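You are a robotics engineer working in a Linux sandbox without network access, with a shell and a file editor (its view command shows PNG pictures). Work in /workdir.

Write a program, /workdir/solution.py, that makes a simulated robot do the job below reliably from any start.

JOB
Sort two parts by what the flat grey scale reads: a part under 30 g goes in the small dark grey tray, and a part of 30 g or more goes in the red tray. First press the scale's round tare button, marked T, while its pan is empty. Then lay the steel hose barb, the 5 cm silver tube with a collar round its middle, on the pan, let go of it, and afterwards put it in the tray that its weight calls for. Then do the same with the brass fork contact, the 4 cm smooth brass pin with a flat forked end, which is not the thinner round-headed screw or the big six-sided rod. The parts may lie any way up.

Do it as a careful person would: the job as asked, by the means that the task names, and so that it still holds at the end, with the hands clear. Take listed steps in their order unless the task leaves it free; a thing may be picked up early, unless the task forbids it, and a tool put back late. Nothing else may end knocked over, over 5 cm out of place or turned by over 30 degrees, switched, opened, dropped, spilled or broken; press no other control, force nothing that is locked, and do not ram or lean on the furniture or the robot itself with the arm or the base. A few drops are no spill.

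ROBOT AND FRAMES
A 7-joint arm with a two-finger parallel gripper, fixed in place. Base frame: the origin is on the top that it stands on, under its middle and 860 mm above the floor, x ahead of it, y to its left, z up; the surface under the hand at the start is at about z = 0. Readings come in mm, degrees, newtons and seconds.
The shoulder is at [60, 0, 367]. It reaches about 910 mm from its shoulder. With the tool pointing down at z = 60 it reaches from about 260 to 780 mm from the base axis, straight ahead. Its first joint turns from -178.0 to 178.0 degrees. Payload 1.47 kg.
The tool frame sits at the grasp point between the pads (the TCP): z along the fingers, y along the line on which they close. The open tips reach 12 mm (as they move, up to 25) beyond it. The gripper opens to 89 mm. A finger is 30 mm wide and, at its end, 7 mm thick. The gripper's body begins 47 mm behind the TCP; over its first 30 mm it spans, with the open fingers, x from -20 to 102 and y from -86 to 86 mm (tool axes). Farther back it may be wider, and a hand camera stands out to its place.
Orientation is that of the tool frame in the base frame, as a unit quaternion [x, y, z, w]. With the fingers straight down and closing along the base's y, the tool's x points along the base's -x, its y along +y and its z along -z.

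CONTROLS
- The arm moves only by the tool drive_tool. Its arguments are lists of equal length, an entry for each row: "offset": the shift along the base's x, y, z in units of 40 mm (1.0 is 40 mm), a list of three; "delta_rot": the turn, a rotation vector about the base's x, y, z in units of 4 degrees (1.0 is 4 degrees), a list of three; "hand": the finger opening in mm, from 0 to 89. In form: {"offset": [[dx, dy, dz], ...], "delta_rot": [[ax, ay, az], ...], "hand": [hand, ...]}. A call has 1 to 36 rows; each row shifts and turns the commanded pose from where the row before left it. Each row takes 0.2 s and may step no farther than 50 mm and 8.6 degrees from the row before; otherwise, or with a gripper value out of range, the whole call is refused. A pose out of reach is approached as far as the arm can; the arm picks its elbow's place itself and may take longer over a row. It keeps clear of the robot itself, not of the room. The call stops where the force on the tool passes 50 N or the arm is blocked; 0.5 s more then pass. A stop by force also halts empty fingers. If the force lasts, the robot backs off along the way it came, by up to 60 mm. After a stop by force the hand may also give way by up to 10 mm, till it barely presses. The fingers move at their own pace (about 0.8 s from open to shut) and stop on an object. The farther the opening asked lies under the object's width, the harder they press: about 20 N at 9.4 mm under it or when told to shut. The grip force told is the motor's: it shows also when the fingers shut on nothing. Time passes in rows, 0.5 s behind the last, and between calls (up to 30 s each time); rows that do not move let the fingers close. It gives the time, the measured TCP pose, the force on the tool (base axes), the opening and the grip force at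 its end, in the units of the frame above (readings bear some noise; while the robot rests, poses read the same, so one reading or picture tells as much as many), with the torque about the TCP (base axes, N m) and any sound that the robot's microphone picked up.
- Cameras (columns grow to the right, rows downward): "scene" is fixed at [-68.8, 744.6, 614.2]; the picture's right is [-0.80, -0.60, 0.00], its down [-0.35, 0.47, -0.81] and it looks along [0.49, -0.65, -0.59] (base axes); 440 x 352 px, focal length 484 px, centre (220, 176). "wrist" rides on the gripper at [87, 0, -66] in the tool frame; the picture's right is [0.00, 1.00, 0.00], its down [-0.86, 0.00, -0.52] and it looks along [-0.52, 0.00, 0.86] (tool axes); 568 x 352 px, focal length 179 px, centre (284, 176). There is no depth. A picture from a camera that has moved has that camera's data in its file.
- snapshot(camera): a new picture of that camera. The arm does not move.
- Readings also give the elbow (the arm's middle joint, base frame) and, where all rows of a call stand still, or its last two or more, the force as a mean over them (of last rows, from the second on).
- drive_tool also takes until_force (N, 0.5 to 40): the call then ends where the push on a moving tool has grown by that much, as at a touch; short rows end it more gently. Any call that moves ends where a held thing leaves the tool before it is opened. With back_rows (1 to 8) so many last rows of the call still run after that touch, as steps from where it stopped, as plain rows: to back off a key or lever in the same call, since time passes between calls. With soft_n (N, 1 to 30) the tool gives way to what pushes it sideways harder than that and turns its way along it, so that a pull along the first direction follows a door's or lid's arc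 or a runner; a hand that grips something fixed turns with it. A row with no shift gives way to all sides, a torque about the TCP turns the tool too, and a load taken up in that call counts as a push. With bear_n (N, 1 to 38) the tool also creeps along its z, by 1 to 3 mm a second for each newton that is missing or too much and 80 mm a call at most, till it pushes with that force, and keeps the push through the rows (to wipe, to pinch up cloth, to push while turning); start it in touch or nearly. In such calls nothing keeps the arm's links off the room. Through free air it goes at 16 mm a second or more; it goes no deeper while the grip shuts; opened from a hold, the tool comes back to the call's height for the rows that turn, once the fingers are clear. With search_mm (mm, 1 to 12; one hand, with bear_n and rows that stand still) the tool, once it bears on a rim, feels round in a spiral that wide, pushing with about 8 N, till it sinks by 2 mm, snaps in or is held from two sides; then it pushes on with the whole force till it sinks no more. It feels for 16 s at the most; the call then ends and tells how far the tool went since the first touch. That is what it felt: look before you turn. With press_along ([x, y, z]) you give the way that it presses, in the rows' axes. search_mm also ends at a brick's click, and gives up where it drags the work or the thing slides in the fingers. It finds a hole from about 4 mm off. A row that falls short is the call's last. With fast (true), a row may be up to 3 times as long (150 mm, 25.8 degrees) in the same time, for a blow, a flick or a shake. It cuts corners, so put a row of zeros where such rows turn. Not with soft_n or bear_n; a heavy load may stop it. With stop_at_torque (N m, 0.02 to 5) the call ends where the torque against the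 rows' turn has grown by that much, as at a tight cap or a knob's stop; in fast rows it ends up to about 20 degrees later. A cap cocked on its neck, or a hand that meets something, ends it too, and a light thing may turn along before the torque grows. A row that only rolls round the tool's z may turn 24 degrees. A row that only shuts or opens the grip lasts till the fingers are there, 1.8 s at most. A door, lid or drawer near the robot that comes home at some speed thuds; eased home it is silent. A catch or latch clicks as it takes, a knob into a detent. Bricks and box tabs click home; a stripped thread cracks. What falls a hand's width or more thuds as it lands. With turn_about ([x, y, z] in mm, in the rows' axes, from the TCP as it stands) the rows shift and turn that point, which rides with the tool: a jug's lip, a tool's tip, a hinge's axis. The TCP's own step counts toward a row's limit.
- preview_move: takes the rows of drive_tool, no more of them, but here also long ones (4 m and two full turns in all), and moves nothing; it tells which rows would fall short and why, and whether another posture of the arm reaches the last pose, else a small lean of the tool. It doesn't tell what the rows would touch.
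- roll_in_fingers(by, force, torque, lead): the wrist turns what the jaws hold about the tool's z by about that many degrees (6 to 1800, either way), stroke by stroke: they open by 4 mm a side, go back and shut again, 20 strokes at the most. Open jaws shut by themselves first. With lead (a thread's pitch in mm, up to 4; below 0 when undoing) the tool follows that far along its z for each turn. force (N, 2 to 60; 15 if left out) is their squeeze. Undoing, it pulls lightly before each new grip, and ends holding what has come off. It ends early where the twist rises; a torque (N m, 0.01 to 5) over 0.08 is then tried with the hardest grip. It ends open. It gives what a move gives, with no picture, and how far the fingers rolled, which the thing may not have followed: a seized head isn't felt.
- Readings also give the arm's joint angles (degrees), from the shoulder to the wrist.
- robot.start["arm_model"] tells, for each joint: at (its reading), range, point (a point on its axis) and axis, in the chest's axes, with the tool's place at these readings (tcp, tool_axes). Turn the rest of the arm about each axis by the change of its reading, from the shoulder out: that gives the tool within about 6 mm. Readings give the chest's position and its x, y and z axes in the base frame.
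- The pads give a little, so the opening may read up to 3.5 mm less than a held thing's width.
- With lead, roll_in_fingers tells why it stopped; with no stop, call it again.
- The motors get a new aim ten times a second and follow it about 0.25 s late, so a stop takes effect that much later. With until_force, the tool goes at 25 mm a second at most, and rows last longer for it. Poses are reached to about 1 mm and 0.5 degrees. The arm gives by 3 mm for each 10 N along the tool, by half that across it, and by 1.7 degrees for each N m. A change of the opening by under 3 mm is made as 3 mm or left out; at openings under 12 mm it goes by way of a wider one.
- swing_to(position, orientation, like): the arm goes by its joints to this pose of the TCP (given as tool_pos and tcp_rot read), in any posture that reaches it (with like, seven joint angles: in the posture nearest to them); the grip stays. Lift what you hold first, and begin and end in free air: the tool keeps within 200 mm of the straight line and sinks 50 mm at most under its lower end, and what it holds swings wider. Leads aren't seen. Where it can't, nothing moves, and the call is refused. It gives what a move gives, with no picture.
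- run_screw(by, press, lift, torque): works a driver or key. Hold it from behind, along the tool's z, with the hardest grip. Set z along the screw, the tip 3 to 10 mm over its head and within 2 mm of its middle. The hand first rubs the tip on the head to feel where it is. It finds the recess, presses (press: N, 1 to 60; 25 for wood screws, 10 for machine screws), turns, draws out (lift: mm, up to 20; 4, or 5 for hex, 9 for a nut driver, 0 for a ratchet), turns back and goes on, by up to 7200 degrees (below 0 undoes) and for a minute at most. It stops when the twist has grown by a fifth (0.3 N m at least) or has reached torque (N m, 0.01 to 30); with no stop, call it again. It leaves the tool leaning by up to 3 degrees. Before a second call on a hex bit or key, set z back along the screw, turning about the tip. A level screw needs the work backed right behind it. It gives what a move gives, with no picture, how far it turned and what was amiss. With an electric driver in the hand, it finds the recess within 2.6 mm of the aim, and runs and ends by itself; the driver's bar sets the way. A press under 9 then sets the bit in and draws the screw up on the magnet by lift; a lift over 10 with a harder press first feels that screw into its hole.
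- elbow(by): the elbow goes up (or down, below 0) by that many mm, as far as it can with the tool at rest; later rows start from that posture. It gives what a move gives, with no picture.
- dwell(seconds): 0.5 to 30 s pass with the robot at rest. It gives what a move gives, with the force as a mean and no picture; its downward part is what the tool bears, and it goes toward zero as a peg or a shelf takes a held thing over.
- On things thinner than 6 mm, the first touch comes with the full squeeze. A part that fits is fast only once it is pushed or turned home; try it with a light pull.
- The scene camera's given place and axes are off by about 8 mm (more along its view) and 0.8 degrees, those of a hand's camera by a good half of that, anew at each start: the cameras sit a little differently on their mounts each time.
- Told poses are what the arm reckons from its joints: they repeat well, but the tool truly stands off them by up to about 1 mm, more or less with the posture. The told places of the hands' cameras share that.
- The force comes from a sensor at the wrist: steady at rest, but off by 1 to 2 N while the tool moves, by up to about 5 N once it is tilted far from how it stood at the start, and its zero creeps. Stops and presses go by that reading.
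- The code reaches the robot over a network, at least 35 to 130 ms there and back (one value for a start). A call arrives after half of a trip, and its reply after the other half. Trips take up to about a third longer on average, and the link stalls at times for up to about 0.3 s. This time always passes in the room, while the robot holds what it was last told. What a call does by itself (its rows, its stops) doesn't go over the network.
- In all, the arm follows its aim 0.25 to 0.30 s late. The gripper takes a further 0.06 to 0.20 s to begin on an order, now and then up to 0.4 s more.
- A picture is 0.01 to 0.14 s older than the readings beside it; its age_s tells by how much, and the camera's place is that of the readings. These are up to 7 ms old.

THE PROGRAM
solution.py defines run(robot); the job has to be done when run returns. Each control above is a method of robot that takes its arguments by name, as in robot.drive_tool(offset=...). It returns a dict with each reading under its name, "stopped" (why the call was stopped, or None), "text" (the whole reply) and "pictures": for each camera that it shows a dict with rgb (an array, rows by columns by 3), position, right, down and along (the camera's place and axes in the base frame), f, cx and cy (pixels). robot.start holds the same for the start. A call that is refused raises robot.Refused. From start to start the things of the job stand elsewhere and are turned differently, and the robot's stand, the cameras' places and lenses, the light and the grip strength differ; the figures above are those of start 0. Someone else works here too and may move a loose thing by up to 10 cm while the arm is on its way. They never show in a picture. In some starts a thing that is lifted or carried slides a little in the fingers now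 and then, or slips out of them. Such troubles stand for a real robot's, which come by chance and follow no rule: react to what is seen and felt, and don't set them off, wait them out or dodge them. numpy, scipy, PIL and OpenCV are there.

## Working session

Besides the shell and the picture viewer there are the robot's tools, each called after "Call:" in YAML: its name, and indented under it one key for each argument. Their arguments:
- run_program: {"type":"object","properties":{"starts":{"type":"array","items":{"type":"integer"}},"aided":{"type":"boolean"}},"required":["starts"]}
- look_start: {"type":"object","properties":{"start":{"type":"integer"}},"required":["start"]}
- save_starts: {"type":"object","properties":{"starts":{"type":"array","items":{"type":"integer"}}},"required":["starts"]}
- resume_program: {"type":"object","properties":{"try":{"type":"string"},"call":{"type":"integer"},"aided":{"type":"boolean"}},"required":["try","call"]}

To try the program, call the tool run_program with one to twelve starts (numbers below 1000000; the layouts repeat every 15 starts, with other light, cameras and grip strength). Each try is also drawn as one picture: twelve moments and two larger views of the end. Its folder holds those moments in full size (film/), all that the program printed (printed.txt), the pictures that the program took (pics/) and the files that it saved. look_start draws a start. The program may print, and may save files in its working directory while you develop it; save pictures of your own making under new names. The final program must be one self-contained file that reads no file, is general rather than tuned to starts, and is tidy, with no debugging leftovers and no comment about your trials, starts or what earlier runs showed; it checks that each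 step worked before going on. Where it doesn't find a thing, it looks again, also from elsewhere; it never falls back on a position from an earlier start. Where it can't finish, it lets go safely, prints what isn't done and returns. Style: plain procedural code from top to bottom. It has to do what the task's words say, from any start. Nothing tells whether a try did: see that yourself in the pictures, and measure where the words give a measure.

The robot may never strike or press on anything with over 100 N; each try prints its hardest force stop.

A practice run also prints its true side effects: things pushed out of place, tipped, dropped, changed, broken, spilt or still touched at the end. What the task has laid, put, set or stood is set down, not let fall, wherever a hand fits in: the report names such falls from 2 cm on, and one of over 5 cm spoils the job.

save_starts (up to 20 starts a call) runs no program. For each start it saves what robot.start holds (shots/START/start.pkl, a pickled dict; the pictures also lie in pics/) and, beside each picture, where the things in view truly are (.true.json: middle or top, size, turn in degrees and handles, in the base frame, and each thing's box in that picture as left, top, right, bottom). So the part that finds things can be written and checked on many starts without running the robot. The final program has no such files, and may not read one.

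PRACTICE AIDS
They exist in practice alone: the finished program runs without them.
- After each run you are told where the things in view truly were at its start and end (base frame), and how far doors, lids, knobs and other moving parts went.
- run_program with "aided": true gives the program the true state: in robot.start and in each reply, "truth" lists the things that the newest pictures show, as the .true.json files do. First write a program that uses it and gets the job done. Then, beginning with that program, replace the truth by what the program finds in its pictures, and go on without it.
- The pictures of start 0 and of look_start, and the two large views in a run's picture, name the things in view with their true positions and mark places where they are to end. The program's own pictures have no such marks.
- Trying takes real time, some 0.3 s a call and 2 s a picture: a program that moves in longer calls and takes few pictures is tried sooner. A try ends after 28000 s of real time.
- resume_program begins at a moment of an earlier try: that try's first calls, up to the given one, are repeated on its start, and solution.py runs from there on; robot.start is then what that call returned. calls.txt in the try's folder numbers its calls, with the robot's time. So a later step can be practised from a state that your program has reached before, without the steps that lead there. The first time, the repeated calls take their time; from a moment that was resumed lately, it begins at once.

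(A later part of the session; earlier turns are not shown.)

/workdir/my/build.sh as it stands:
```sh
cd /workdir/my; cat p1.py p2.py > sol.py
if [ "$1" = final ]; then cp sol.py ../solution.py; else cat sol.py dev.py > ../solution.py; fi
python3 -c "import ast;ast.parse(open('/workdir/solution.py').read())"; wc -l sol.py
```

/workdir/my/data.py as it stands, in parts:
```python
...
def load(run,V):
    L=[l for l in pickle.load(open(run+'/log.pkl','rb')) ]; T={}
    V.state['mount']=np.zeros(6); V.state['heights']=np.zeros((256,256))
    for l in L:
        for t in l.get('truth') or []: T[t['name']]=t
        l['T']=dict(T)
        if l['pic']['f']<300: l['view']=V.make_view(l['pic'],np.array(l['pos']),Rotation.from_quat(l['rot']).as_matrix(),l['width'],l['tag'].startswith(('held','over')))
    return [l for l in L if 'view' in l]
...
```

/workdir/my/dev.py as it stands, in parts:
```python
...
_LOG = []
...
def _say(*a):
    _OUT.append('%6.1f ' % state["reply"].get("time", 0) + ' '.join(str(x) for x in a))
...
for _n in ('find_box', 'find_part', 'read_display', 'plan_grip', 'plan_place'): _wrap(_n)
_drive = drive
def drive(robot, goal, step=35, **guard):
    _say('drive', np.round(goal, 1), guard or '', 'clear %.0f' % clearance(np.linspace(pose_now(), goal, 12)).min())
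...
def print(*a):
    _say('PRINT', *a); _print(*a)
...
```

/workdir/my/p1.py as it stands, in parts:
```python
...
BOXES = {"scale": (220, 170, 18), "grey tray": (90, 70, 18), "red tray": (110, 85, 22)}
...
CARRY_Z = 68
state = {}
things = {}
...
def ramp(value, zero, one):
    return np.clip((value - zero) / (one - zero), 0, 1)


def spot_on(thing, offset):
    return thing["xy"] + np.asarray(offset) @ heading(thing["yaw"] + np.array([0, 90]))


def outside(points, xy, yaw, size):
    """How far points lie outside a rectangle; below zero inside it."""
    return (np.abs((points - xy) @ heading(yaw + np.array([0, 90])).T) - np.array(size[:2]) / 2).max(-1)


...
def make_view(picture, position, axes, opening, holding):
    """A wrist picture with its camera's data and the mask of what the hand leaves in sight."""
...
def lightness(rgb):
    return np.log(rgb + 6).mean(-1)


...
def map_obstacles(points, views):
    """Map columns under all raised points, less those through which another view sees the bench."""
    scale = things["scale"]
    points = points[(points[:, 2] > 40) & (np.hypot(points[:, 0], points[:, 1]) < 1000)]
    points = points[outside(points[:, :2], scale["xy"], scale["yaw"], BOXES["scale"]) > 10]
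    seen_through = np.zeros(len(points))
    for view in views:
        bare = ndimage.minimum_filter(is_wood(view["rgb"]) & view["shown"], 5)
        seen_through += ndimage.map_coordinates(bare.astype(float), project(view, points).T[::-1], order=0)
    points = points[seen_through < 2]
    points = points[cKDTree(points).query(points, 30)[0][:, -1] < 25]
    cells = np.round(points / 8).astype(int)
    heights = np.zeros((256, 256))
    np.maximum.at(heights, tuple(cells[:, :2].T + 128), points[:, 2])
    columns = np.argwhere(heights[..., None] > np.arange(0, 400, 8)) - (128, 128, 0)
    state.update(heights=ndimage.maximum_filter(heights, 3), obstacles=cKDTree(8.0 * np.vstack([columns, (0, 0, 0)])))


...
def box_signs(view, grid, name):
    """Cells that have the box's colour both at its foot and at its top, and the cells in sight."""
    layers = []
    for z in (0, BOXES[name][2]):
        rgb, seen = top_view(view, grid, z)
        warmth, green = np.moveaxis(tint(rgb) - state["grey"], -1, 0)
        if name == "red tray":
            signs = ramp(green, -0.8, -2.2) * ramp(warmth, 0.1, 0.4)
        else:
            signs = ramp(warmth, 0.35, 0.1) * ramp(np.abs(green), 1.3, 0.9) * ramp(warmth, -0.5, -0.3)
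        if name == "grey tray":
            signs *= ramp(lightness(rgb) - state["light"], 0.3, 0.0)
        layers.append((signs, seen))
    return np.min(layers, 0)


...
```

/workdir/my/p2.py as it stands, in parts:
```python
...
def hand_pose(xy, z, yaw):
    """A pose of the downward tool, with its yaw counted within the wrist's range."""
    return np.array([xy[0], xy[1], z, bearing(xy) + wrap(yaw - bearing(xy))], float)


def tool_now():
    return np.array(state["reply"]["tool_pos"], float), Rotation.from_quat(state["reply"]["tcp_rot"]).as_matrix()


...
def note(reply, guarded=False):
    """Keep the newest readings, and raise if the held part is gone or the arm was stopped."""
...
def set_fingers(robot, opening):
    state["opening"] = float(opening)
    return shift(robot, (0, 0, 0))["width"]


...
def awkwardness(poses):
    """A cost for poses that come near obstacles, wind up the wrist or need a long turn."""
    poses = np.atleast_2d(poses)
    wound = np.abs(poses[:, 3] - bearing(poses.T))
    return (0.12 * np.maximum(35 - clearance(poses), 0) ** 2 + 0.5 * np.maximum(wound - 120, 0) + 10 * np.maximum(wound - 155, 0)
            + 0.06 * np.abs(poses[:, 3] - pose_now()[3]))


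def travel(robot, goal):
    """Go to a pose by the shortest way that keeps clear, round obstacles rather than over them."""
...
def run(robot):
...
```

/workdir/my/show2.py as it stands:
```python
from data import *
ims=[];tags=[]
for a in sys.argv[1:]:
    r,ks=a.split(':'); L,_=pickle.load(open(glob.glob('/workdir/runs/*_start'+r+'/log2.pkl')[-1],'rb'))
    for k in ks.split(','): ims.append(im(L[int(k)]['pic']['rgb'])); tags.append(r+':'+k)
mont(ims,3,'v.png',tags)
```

```bash
cd /workdir/my; python3 - <<'E'
s=open('p1.py').read()
s=s.replace('''            signs *= ramp(lightness(rgb) - state["light"], 0.3, 0.0)
''','''            scale = things["scale"]
            signs *= ramp(lightness(rgb) - state["light"], 0.55, 0.25)
            signs *= outside(grid, scale["xy"], scale["yaw"], BOXES["scale"]) > 0
''')
open('p1.py','w').write(s)
s=open('dev.py').read()
s=s.replace('''_drive = drive
''','''_take = take_picture
def take_picture(robot):
    note(robot.dwell(seconds=0.5))
    shot = robot.snapshot(camera="wrist")
    view = make_view(shot["pictures"]["wrist"], *tool_now(), state["reply"]["width"], state["held"])
    _LOG[-1]['truth'] = shot.get("truth")
    return view
_drive = drive
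''')
open('dev.py','w').write(s)
open('build.sh','w').write('''cd /workdir/my; cat p1.py p2.py > sol.py
if [ "$1" = final ]; then cp sol.py ../solution.py; else cat sol.py dev.py $1 > ../solution.py; fi
python3 -c "import ast;ast.parse(open('/workdir/solution.py').read())"; wc -l sol.py
''')
open('drops.py','w').write('''
# ---- dev scenario: deliberate drops to practise recovery
# (box, offset along, offset across, part heading relative to the box)
DROPS = {"hose barb": [("scale", 30, -87, 90), ("scale", 40, -96, 0), ("red tray", 0, 0, 20), ("grey tray", 0, 36, 90), ("grey tray", 56, 0, 90), ("grey tray", 0, 18, 0)],
         "fork contact": [("scale", 112, 20, 0), ("scale", 118, 20, 90), ("grey tray", 0, 18, 0), ("red tray", 0, 43, 90), ("red tray", 63, 0, 90), ("red tray", 0, -30, 0)]}
_set_down = set_down
def set_down(robot, floor):
    todo = DROPS[state["held"]]
    if not todo:
        return _set_down(robot, floor)
    box, a, b, turn = todo.pop(0)
    xy = spot_on(things[box], (a, b))
    poses = np.array([hand_pose(xy, CARRY_Z, things[box]["yaw"] + turn - state["turned"] + k) for k in (0, 180)])
    travel(robot, poses[awkwardness(poses).argmin()])
    _say('DROP', box, a, b, turn, np.round(xy))
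    set_fingers(robot, state["reply"]["width"] + 15)
    robot.dwell(seconds=1)
    set_fingers(robot, 0)
_sort_part = sort_part
def sort_part(robot, name):
    for _ in range(4):
        try:
            return _sort_part(robot, name)
        except LookupError as e:
            print('GAVE UP', e)
            if 'not found' in str(e): return None
''')
s=open('tr.py').read()
E
python3 - <<'E'
s=open('/workdir/my/dev.py').read()
s=s.replace('''    _LOG[-1]['truth'] = shot.get("truth")
''','''    _LOG[-1]['truth'] = shot.get("truth")
    for t in shot.get("truth") or []:
        if t['name'] in ('steel hose barb', 'brass fork contact'):
            key = str((t.get('middle'), t.get('turn', t.get('turned'))))
            if state.get('T' + t['name']) != key and not state["held"]:
                state['T' + t['name']] = key; _say('TRUE', t['name'][6:10], key)
''')
open('/workdir/my/dev.py','w').write(s)
E
python3 -c "
import json;d=json.load(open('/workdir/shots/1/pics/'+[f for f in __import__('os').listdir('/workdir/shots/1/pics') if 'true' in f][0]));print(str(d)[:600])"; sh build.sh drops.py
```

```text
{'time_s': 0.0, 'things': [{'name': 'parts scale tare button', 'centre': [310.0, 446.0, 19.0], 'handles': [[310.0, 446.0, 21.0]], 'moves': 'slides', 'axis': [0.0, 0.0, -1.0], 'now': -0.0, 'shut_open': [0.0, 2.0]}, {'name': 'steel hose barb', 'centre': [322.0, 251.0, 9.0], 'size': [18.0, 18.0, 51.0], 'yaw': -135.0, 'tilt': 97, 'foot_top_z': [-3.0, 21.0]}, {'name': 'parts scale pan', 'top': [423.0, 412.0, 18.0], 'size': [146.0, 140.0], 'yaw': -135.0}, {'name': 'count tray', 'top': [358.0, 132.0, 4.0], 'size': [84.0, 64.0], 'yaw': -37.0}, {'name': 'brass fork contact', 'centre': [587.0, 361.0, 6.
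840 sol.py
```

```bash
cd /workdir/my; python3 - <<'E'
s=open('/workdir/my/dev.py').read()
s=s.replace("""str((t.get('middle'), t.get('turn', t.get('turned'))))""","""str((t.get('centre'), t.get('yaw'), t.get('tilt')))""")
open('/workdir/my/dev.py','w').write(s)
E
sh build.sh drops.py
```

```text
840 sol.py
```

Call:
run_program:
  starts: [61]
  aided: true

```text
start 61: the program ran to its end; ended at 1605 s after 1146 calls; force stops 0; side effects: none; picture: runs/015_start61/film.png
truly, at the start (base frame, mm): parts scale tare button middle [310.0, 446.0, 19.0], slid to -0.0 (shut 0.0, open 2.0); steel hose barb middle [322.0, 251.0, 9.0], turned -135.0 degrees; parts scale pan top [423.0, 412.0, 18.0], turned -135.0 degrees; count tray top [358.0, 132.0, 4.0], turned -37.0 degrees; brass fork contact middle [587.0, 361.0, 6.0], turned -135.0 degrees; reject tray top [638.0, 141.0, 4.0], turned -38.0 degrees; power switch of the dryer middle [532.0, 97.0, 150.0], turned to 9.0 degrees (shut 9.0, open -9.0); parts scale middle [410.0, 424.0, 9.0], turned -135.0 degrees; heat dial of the dryer middle [427.0, 1.0, 155.0], turned to -90.0 degrees (shut -90.0, open 90.0); grey counting tray middle [358.0, 132.0, 9.0], turned -37.0 degrees; red tray for rejects middle [638.0, 141.0, 11.0], turned -38.0 degrees; start key of the dryer middle [386.0, -54.0, 152.0], slid to -0.0 (shut 0.0, open 2.0); ram of the tester middle [810.0, 195.0, 238.0], slid to -0.0 (shut 0.0, open 76.0); drawer of the parts dryer middle [479.0, -6.0, 59.0], slid to 0.0 (shut 0.0, open 160.0); pen middle [684.0, 342.0, 5.0], turned -131.0 degrees; vice jaw middle [148.0, 347.0, 70.0], slid to 0.0 (shut 0.0, open 80.0)
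truly, at the end (base frame, mm): parts scale tare button middle [310.0, 446.0, 19.0], slid to -0.0 (shut 0.0, open 2.0); steel hose barb middle [344.0, 126.0, 23.0], turned -175.0 degrees; parts scale pan top [423.0, 412.0, 18.0], turned -135.0 degrees; count tray top [376.0, 138.0, 4.0], turned -41.0 degrees; brass fork contact middle [399.0, 129.0, 10.0], turned -2.0 degrees; reject tray top [638.0, 141.0, 4.0], turned -38.0 degrees; power switch of the dryer middle [532.0, 97.0, 150.0], turned to 9.0 degrees (shut 9.0, open -9.0); parts scale middle [410.0, 424.0, 9.0], turned -135.0 degrees; grey counting tray middle [376.0, 138.0, 9.0], turned -41.0 degrees; heat dial of the dryer middle [427.0, 1.0, 155.0], turned to -90.0 degrees (shut -90.0, open 90.0); vice jaw middle [148.0, 347.0, 70.0], slid to 0.0 (shut 0.0, open 80.0); start key of the dryer middle [386.0, -54.0, 152.0], slid to -0.0 (shut 0.0, open 2.0); drawer of the parts dryer middle [479.0, -6.0, 59.0], slid to 0.0 (shut 0.0, open 160.0); red tray for rejects middle [638.0, 141.0, 11.0], turned -38.0 degrees; pen middle [684.0, 342.0, 5.0], turned -131.0 degrees; threaded nickel sleeve middle [674.0, 138.0, 12.0], turned -18.0 degrees
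truly, parts that move: parts scale tare button slides from 0 (shut) to 2 (open) mm: -0 at the start, -0 to 1.4 on the way, -0 at the end; power switch of the dryer turns from 9 (shut) to -9 (open) degrees: 9 at the start, 9 to 9 on the way, 9 at the end; heat dial of the dryer turns from -90 (shut) to 90 (open) degrees: -90 at the start, -90 to -90 on the way, -90 at the end; start key of the dryer slides from 0 (shut) to 2 (open) mm: -0 at the start, -0 to -0 on the way, -0 at the end; ram of the tester slides from 0 (shut) to 76 (open) mm: -0 at the start, -0 to -0 on the way, -0 at the end; drawer of the parts dryer slides from 0 (shut) to 160 (open) mm: 0 at the start, 0 to 0 on the way, 0 at the end; vice jaw slides from 0 (shut) to 80 (open) mm: 0 at the start, 0 to 0 on the way, 0 at the end; vice screw bar turns from 0 (shut) to 200 (open) degrees: 0 at the start, 0 to 0 on the way, 0 at the end
 way down to the fork contact.
Trying again: the fork contact doesn't show where it was.
Trying again: the fingers met something on the way down to the fork contact.
Trying again: the fingers met something on the way down to the fork contact.
Trying again: the fork contact doesn't show where it was.
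GAVE UP too many tries with the fork contact
Trying again: the fingers met something on the way down to the fork contact.
Trying again: the fork contact doesn't show where it was.
Trying again: the fingers met something on the way down to the fork contact.
Trying again: the fingers met something on the way down to the fork contact.
Trying again: the fingers met something on the way down to the fork contact.
Trying again: the fork contact doesn't show where it was.
Trying again: the fingers met something on the way down to the fork contact.
Trying again: the fingers met something on the way down to the fork contact.
Trying again: the fork contact doesn't show where it was.
Trying again: the fingers met something on the way down to the fork contact.
Trying again: the fingers met something on the way down to the fork contact.
Trying again: the fingers met something on the way down to the fork contact.
Trying again: the fork contact doesn't show where it was.
Trying again: the fingers met something on the way down to the fork contact.
GAVE UP too many tries with the fork contact
Trying again: the fork contact doesn't show where it was.
Trying again: the fingers met something on the way down to the fork contact.
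Trying again: the fingers met something on the way down to the fork contact.
Trying again: the fingers met something on the way down to the fork contact.
Trying again: the fingers met something on the way down to the fork contact.
Trying again: the fingers met something on the way down to the fork contact.
Trying again: the fork contact doesn't show where it was.
Trying again: the fingers met something on the way down to the fork contact.
Trying again: the fork contact doesn't show where it was.
Trying again: the fingers met something on the way down to the fork contact.
Trying again: the fork contact doesn't show where it was.
Trying again: the fingers met something on the way down to the fork contact.
Trying again: the fingers met something on the way down to the fork contact.
Trying again: the fingers met something on the way down to the fork contact.
GAVE UP too many tries with the fork contact
The fork contact lies in the None.
time 1605.0 pictures 232
```

```bash
cd /workdir/my; cat > tr2.py <<'E'
import subprocess,sys,re
t=subprocess.run(['python3','tr.py',sys.argv[1]],capture_output=True,text=True).stdout
t=re.sub(r'>[-\d,]+( c-?\d+)?( J3=-?\d+)?; ?','',t)
t=t.replace('FIND_PART ','').replace('FIND_BOX ','').replace('hose barb','B').replace('fork contact','F').replace('PRINT Trying again: the','!').replace('PLAN_GRIP','GRIP').replace(' tray','')
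t=re.sub(r'(\d\d+)\.\d*',r'\1',t); t=re.sub(r' *\n *',' | ',t); t=t.replace('DROP','\nDROP')
print(t)
E
python3 tr2.py 015_start61 | cut -c1-2300
```

```text
#0 TRUE hose (322, 251, 9.0, -135, 97) | TRUE fork (587, 361, 6.0, -135, 90) | scale 0.65 414 415 315 | red 0.84 635 138 142 | #1 #2 #3 #4 #5 #6 #7 #8 #9 #10 #11 #12 scale 0.79 410 424 315 | grey 0.75 362 132 144 | red 0.88 640 140 142 | B 0.68 324 251 45 bench | F 0.69 589 362 45 bench | #13 scale 0.77 410 425 315 | B 0.04 473 366 45 scale | F -0.02 455 387 2 scale | >311,448,52,45 g4; >311,448,39,45 g4 =z43 F2.6 STOP 'heard: click'; #14 READ_DISPLAY 0 | #15 READ_DISPLAY 0 | #16 B 0.80 323 251 45 bench | GRIP B ((323, 251, 26 , 45 ), 40, 18) | #17 B 0.73 321 249 45 bench | >323,252,27,45 c18 g4 =z27 F0.3; (z27 w18 F0.3) 
DROP scale 30 -87 90 370 343 | ! B slipped out of the fingers. | #18 TRUE hose (334, 310, 9.0, -103, 97) | B 0.68 331 308 42 bench | #19 B 0.79 333 310 45 bench | GRIP B ((333 , 310 , 26, 45 ), 40, 18) | #20 B 0.72 328 305 42 bench | >334,310,27,45 g4 =z25 F0.0; (z25 w18 F0.2) >334,310,68,45 STOP; ! B slipped out of the fingers. | #21 TRUE hose (322, 301, 9.0, -71, 97) | B 0.69 320 301 39 bench | #22 B 0.80 321 301 45 bench | GRIP B ((321 , 301 , 26, 45 ), 40, 18) | #23 B 0.72 315 296 40 bench | >322,301,27,45 c27 g4 =z26 F0.3; (z26 w18 F0.3) 
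DROP scale 40 -96 0 371 330 | ! B slipped out of the fingers. | #24 TRUE hose (350, 334, 9.0, 57, 97) | B 0.22 329 441 4 scale | #25 B 0.66 351 335 149 bench | #26 B 0.73 348 336 145 bench | GRIP B ((344, 330, 24 , 55 ), 65, 51) | #27 B 0.70 349 334 151 bench | >344,331,24,55 g4 =z23 F-0.3; (z23 w52 F-0.1) >632,236,69,63 STOP; ! B slipped out of the fingers. | #28 TRUE hose (347, 327, 9.0, 58, 97) | B 0.75 348 328 155 bench | #29 B 0.78 346 329 152 bench | GRIP B ((346 , 329 , 26, -28 ), 26, 18) | #30 B 0.23 295 299 7 bench | ! B doesnt show where it was. | #31 B 0.39 355 324 154 bench | GRIP B ((349, 327, 26 , -26 ), 26, 18) | #32 B 0.26 385 301 21 bench | ! B doesnt show where it was. | #33 B 0.28 360 320 165 bench | #34 B 0.75 348 328 155 bench | GRIP B ((348 , 328 , 26, -25 ), 26, 18) | #35 B 0.26 384 302 18 bench | ! B doesnt show where it was. | #36 B 0.38 355 325 158 bench | #37 B 0.76 347 329 155 bench | GRIP B ((347 , 329 , 26, -25 ), 26, 18) | >348,329,27,-25 g4 =z35 F0.4 STOP; ! fingers met something on the way down to the B. | #38 B 0.37 354 324 161 bench | #39 B 0.77 346 329 155 bench | GRIP B ((346 , 329 , 26, 155 ), 26, 18) | #40 B 0.79 345 329 153 bench | >347,329,27,155 c21 g4 =z31 F-1.1 STOP; ! fingers met something on the way down to the B. | #41 B 0.77 345 329 152 bench | GRIP B ((345 , 329 , 26, -28 ), 26, 18) | #42 B 0.21 289 299 3 bench | ! B doesnt show where it was. | #43 B 0.43 353 324 158 bench | GRIP B ((347, 326, 26 , -22 ), 26, 18) | #44 B 0.22 382 303 12 bench | ! B doesnt show where it was. | #45 B 0.24 356 324 151 bench | #46 B 0.78 346 329 155 bench | GRIP B ((346 , 329 , 26, -25 ), 26, 18) | #47 B 0.28 383 303 20 bench | ! B doesnt show where it was. | #48 B 0.41 354 324 156 bench | GRIP B ((348, 327, 26 , -24 ), 26, 18) | #49 B 0.24 383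 303 17 bench | ! B doesnt show where it was. | #50 B 0.31 359 321 165 bench | #51 B 0.75 348 328 155 bench | GRIP B ((348 , 328 , 26, -25 ), 26, 18) | >349,328,27,-25 g4 =z35 F0.0 STOP; ! fingers met something on the way down to the B. | PRINT GAVE UP too many tries with the B | #52 B 0.36 356 324 155 bench | #53 B 0.76 346 329 155 bench | GRIP B ((346 , 329 , 26, 155 ), 26, 18) | #54 B 0.80 345 329 153 bench | >347,329,27,155 c21 g4 =z34 F0.5 STOP; ! fingers met something on the way down to 
DROP grey 0 36 90 341 103 | ! B slipped out of the fingers. | #57 TRUE hose (336, 128, 24, -172, 126) | B 0.68 380 174 142 bench | #58 B 0.65 378 174 142 bench | GRIP B ((382, 180, 24 , 52 ), 65, 51) | #59 B 0.39 342 137 43 grey | ! B doesnt show where it was. | #60 B 0.44 370 178 139 bench | #61 B 0.61 370 178 143 bench | GRIP B ((374, 184, 24 , 53 ), 65, 51) | #62 B 0.33 342 138 45 grey | ! B doesnt show where it was. | #63 B 0.46 373 177 142 bench | #64 B 0.63 373 176 144 bench | GRIP B ((377, 182, 24 , 54 ), 65, 51) | >377,182,24,54 g4 =z37 F1.3 STOP; ! fingers met something on the way down to the B. | #65 B 0.47 371 178 140 bench | #66 B 0.61 377 173 142 bench | GRIP B (( 381, 179, 24 , -128 ), 65, 51) | #67 B 0.32 372 184 142 bench | ! B doesnt show where it was. | #68 B 0.65 379 173 142 bench | GRIP B (( 383, 179, 24 , -128 ), 65, 51) | >383,179,24,-128 g4 =z38 F0.7 STOP; ! fingers met something on the way down to the B. | #69 B 0.69 378 174 142 bench | GRIP B ((382, 180, 24 , 52 ), 65, 51) | #70 B 0.37 343 137 40 grey | ! B doesnt show where it was. | #71 B 0.47 371 178 140 bench | GRIP B ((375, 183 , 24 , 50 ), 65, 51) | #72 B 0.36 343 137 43 grey | ! B doesnt show where it was. | #73 B 0.55 378 173 140 bench | #74 B 0.64 378 173 143 bench | GRIP B ((382, 179, 24 , 53 ), 65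, 51) | #75 B 0.32 341 138 43 grey | ! B doesnt show where it was. | #76 B 0.48 379 173 137 bench | #77 B 0.67 377 173 143 bench | GRIP B ((381, 179, 24 , 53 ), 65, 51) | >381,179,24,53 g4 =z38 F1.7 STOP; ! fingers met something on the way down to the B. | #78 TRUE hose (337, 129, 24, -172, 126) | B 0.50 378 174 138 bench | GRIP B (( 382, 179, 24 , -132 ), 65, 51) | #79 B 0.38 381 177 141 bench | >383,180,24,-132 g4 =z38 F0.9 STOP; ! fingers met something on the way down to the B. | #80 B 0.69 402 156 142 bench | #81 B 0.39 402 157 140 bench | #82 B 0.62 371 179 142 bench | #83 B 0.70 379 174 142 bench | GRIP B ((383, 180, 24 , 52 ), 65, 51) | #84 B 0.38 342 138 40 grey | ! B doesnt show where it was. | #85 B 0.50 374 177 145 bench | GRIP B ((378, 183, 24 , 55 ), 65, 51) | >378,183,24,55 g4 =z38 F0.4 STOP; ! fingers met something on the way down to the B. | PRINT GAVE UP too many tries with the B | #86 TRUE hose (337, 129, 24, -173, 126) | B 0.56 372 178 143 bench | #87 B 0.69 377 1
DROP scale 112 20 0 504 359 | ! F slipped out of the fingers. | #130 TRUE fork (513, 347, 14, -45, 64) | F 0.69 515 346 144 bench | #131 F 0.60 512 346 155 bench | GRIP F ((518, 343, 26 , -25 ), 25, 12) | #132 F -0.02 575 390 47 bench | ! F doesnt show where it was. | #133 F 0.71 515 346 144 bench | GRIP F ((520, 342, 26 , -36 ), 34, 12) | >521,342,26,-36 g4 =z25 F0.1; (z25 w13 F0.7) 
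DROP scale 118 20 90 508 355 | ! F slipped out of the fingers. | #134 TRUE fork (483, 328, 6.0, -45, 90) | F 0.72 483 328 50 bench | #135 F 0.70 485 327 49 bench | GRIP F ((490, 323 , 25 , 139 ), 54, 40) | #136 F 0.55 486 325 53 bench | >490,323,26,139 g4 =z25 F0.1; (z25 w39 F0.3) 
DROP grey 0 18 0 351 119 | ! F slipped out of the fingers. | #137 TRUE hose (331, 123, 23, -174, 126) | TRUE fork (373, 137, 11, -167, 89) | F 0.82 375 137 103 grey | #138 F 0.83 374 136 102 grey | GRIP F ((375, 129, 30 , 102 ), 20, 12) | #139 F 0.77 375 135 101 grey | >376,130,30,102 g4 =z30 F-0.1; (z31 w11 F0.5) >376,130,68,102 STOP; ! F slipped out of the fingers. | #140 TRUE hose (334, 122, 23, -174, 126) | TRUE fork (390, 124, 10, -2.0, 90) | F 0.77 390 123 90 grey | #141 F 0.75 390 123 90 grey | GRIP F ((390, 130, 30 , 90 ), 20, 12) | #142 F 0.75 391 122 87 grey | >390,130,30,90 c29 g4 =z43 F1.1 STOP; ! fingers met something on the way down to the F. | #143 F 0.74 390 124 86 grey | GRIP F ((390, 131 , 30 , 86 ), 20, 12) | #144 F 0.76 391 122 87 grey | >390,132,30,86 c28 g4 =z43 F0.7 STOP; ! fingers met something on the way down to the F. | #145 F 0.73 391 123 86 grey | GRIP F ((391, 130 , 30 , -94 ), 20, 12) | #146 F 0.68 390 123 87 grey | >392,130,30,-94 c6 g4 =z43 F0.7 STOP; ! fingers met something on the way down to the F. | #147 F 0.65 391 124 87 grey | GRIP F ((391, 131, 30 , 87 ), 20, 12) | #148 F 0.73 391 122 87 grey | >391,132,30,87 c28 g4 =z43 F0.6 STOP; ! fingers met something on the way down to the F. | #149 TRUE hose (334, 122, 23, -175, 126) | TRUE fork (389, 124, 10, -3.0, 90) | F 0.75 390 123 86 grey | GRIP F ((390, 130 , 30 , -94 ), 20, 12) | #150 F 0.64 390 123 88 grey | >390,130,30,-94 c6 g4 =z43 F0.6 STOP; ! fingers met something on the way down to the F. | #151 TRUE fork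 (390, 124, 10, -3.0, 90) | F 0.61 391 124 86 grey | GRIP F ((390, 117 , 30 , 86 ), 20, 12) | #152 F 0.74 390 121 87 grey | >390,118,30,86 c17 g4 =z43 F0.9 STOP; ! fingers met something on the way down to the F. | #153 TRUE hose (334, 123, 23, -175, 126) | TRUE fork (390, 125, 10, -3.0, 90) | F 0.74 390 123 90 grey | GRIP F ((390, 130, 30 , 90 ), 20, 12) | #154 F 0.77 391 122 90 grey | >390,130,30,90 c29 g4 =z43 F0.4 STOP; ! fingers met something on the way down to the F. | #155 TRUE fork (389, 125, 10, -2.0, 90) | F 0.73 390 123 86 grey | GRIP F ((390, 130 , 30 , -94 ), 20, 12) | #156 F 0.65 390 123 88 grey | >390,130,30,-94 c6 g4 =z43 F1.2 STOP; ! fingers met something on the way down to the F. | #157 TRUE hose (334, 123, 23, -176, 126) | F 0.65 390 124 90 grey | GRI
```

```bash
cd /workdir/my; python3 show2.py 61:30,31,34,57,59,130,141,142,24
```

```text
(no output)
```

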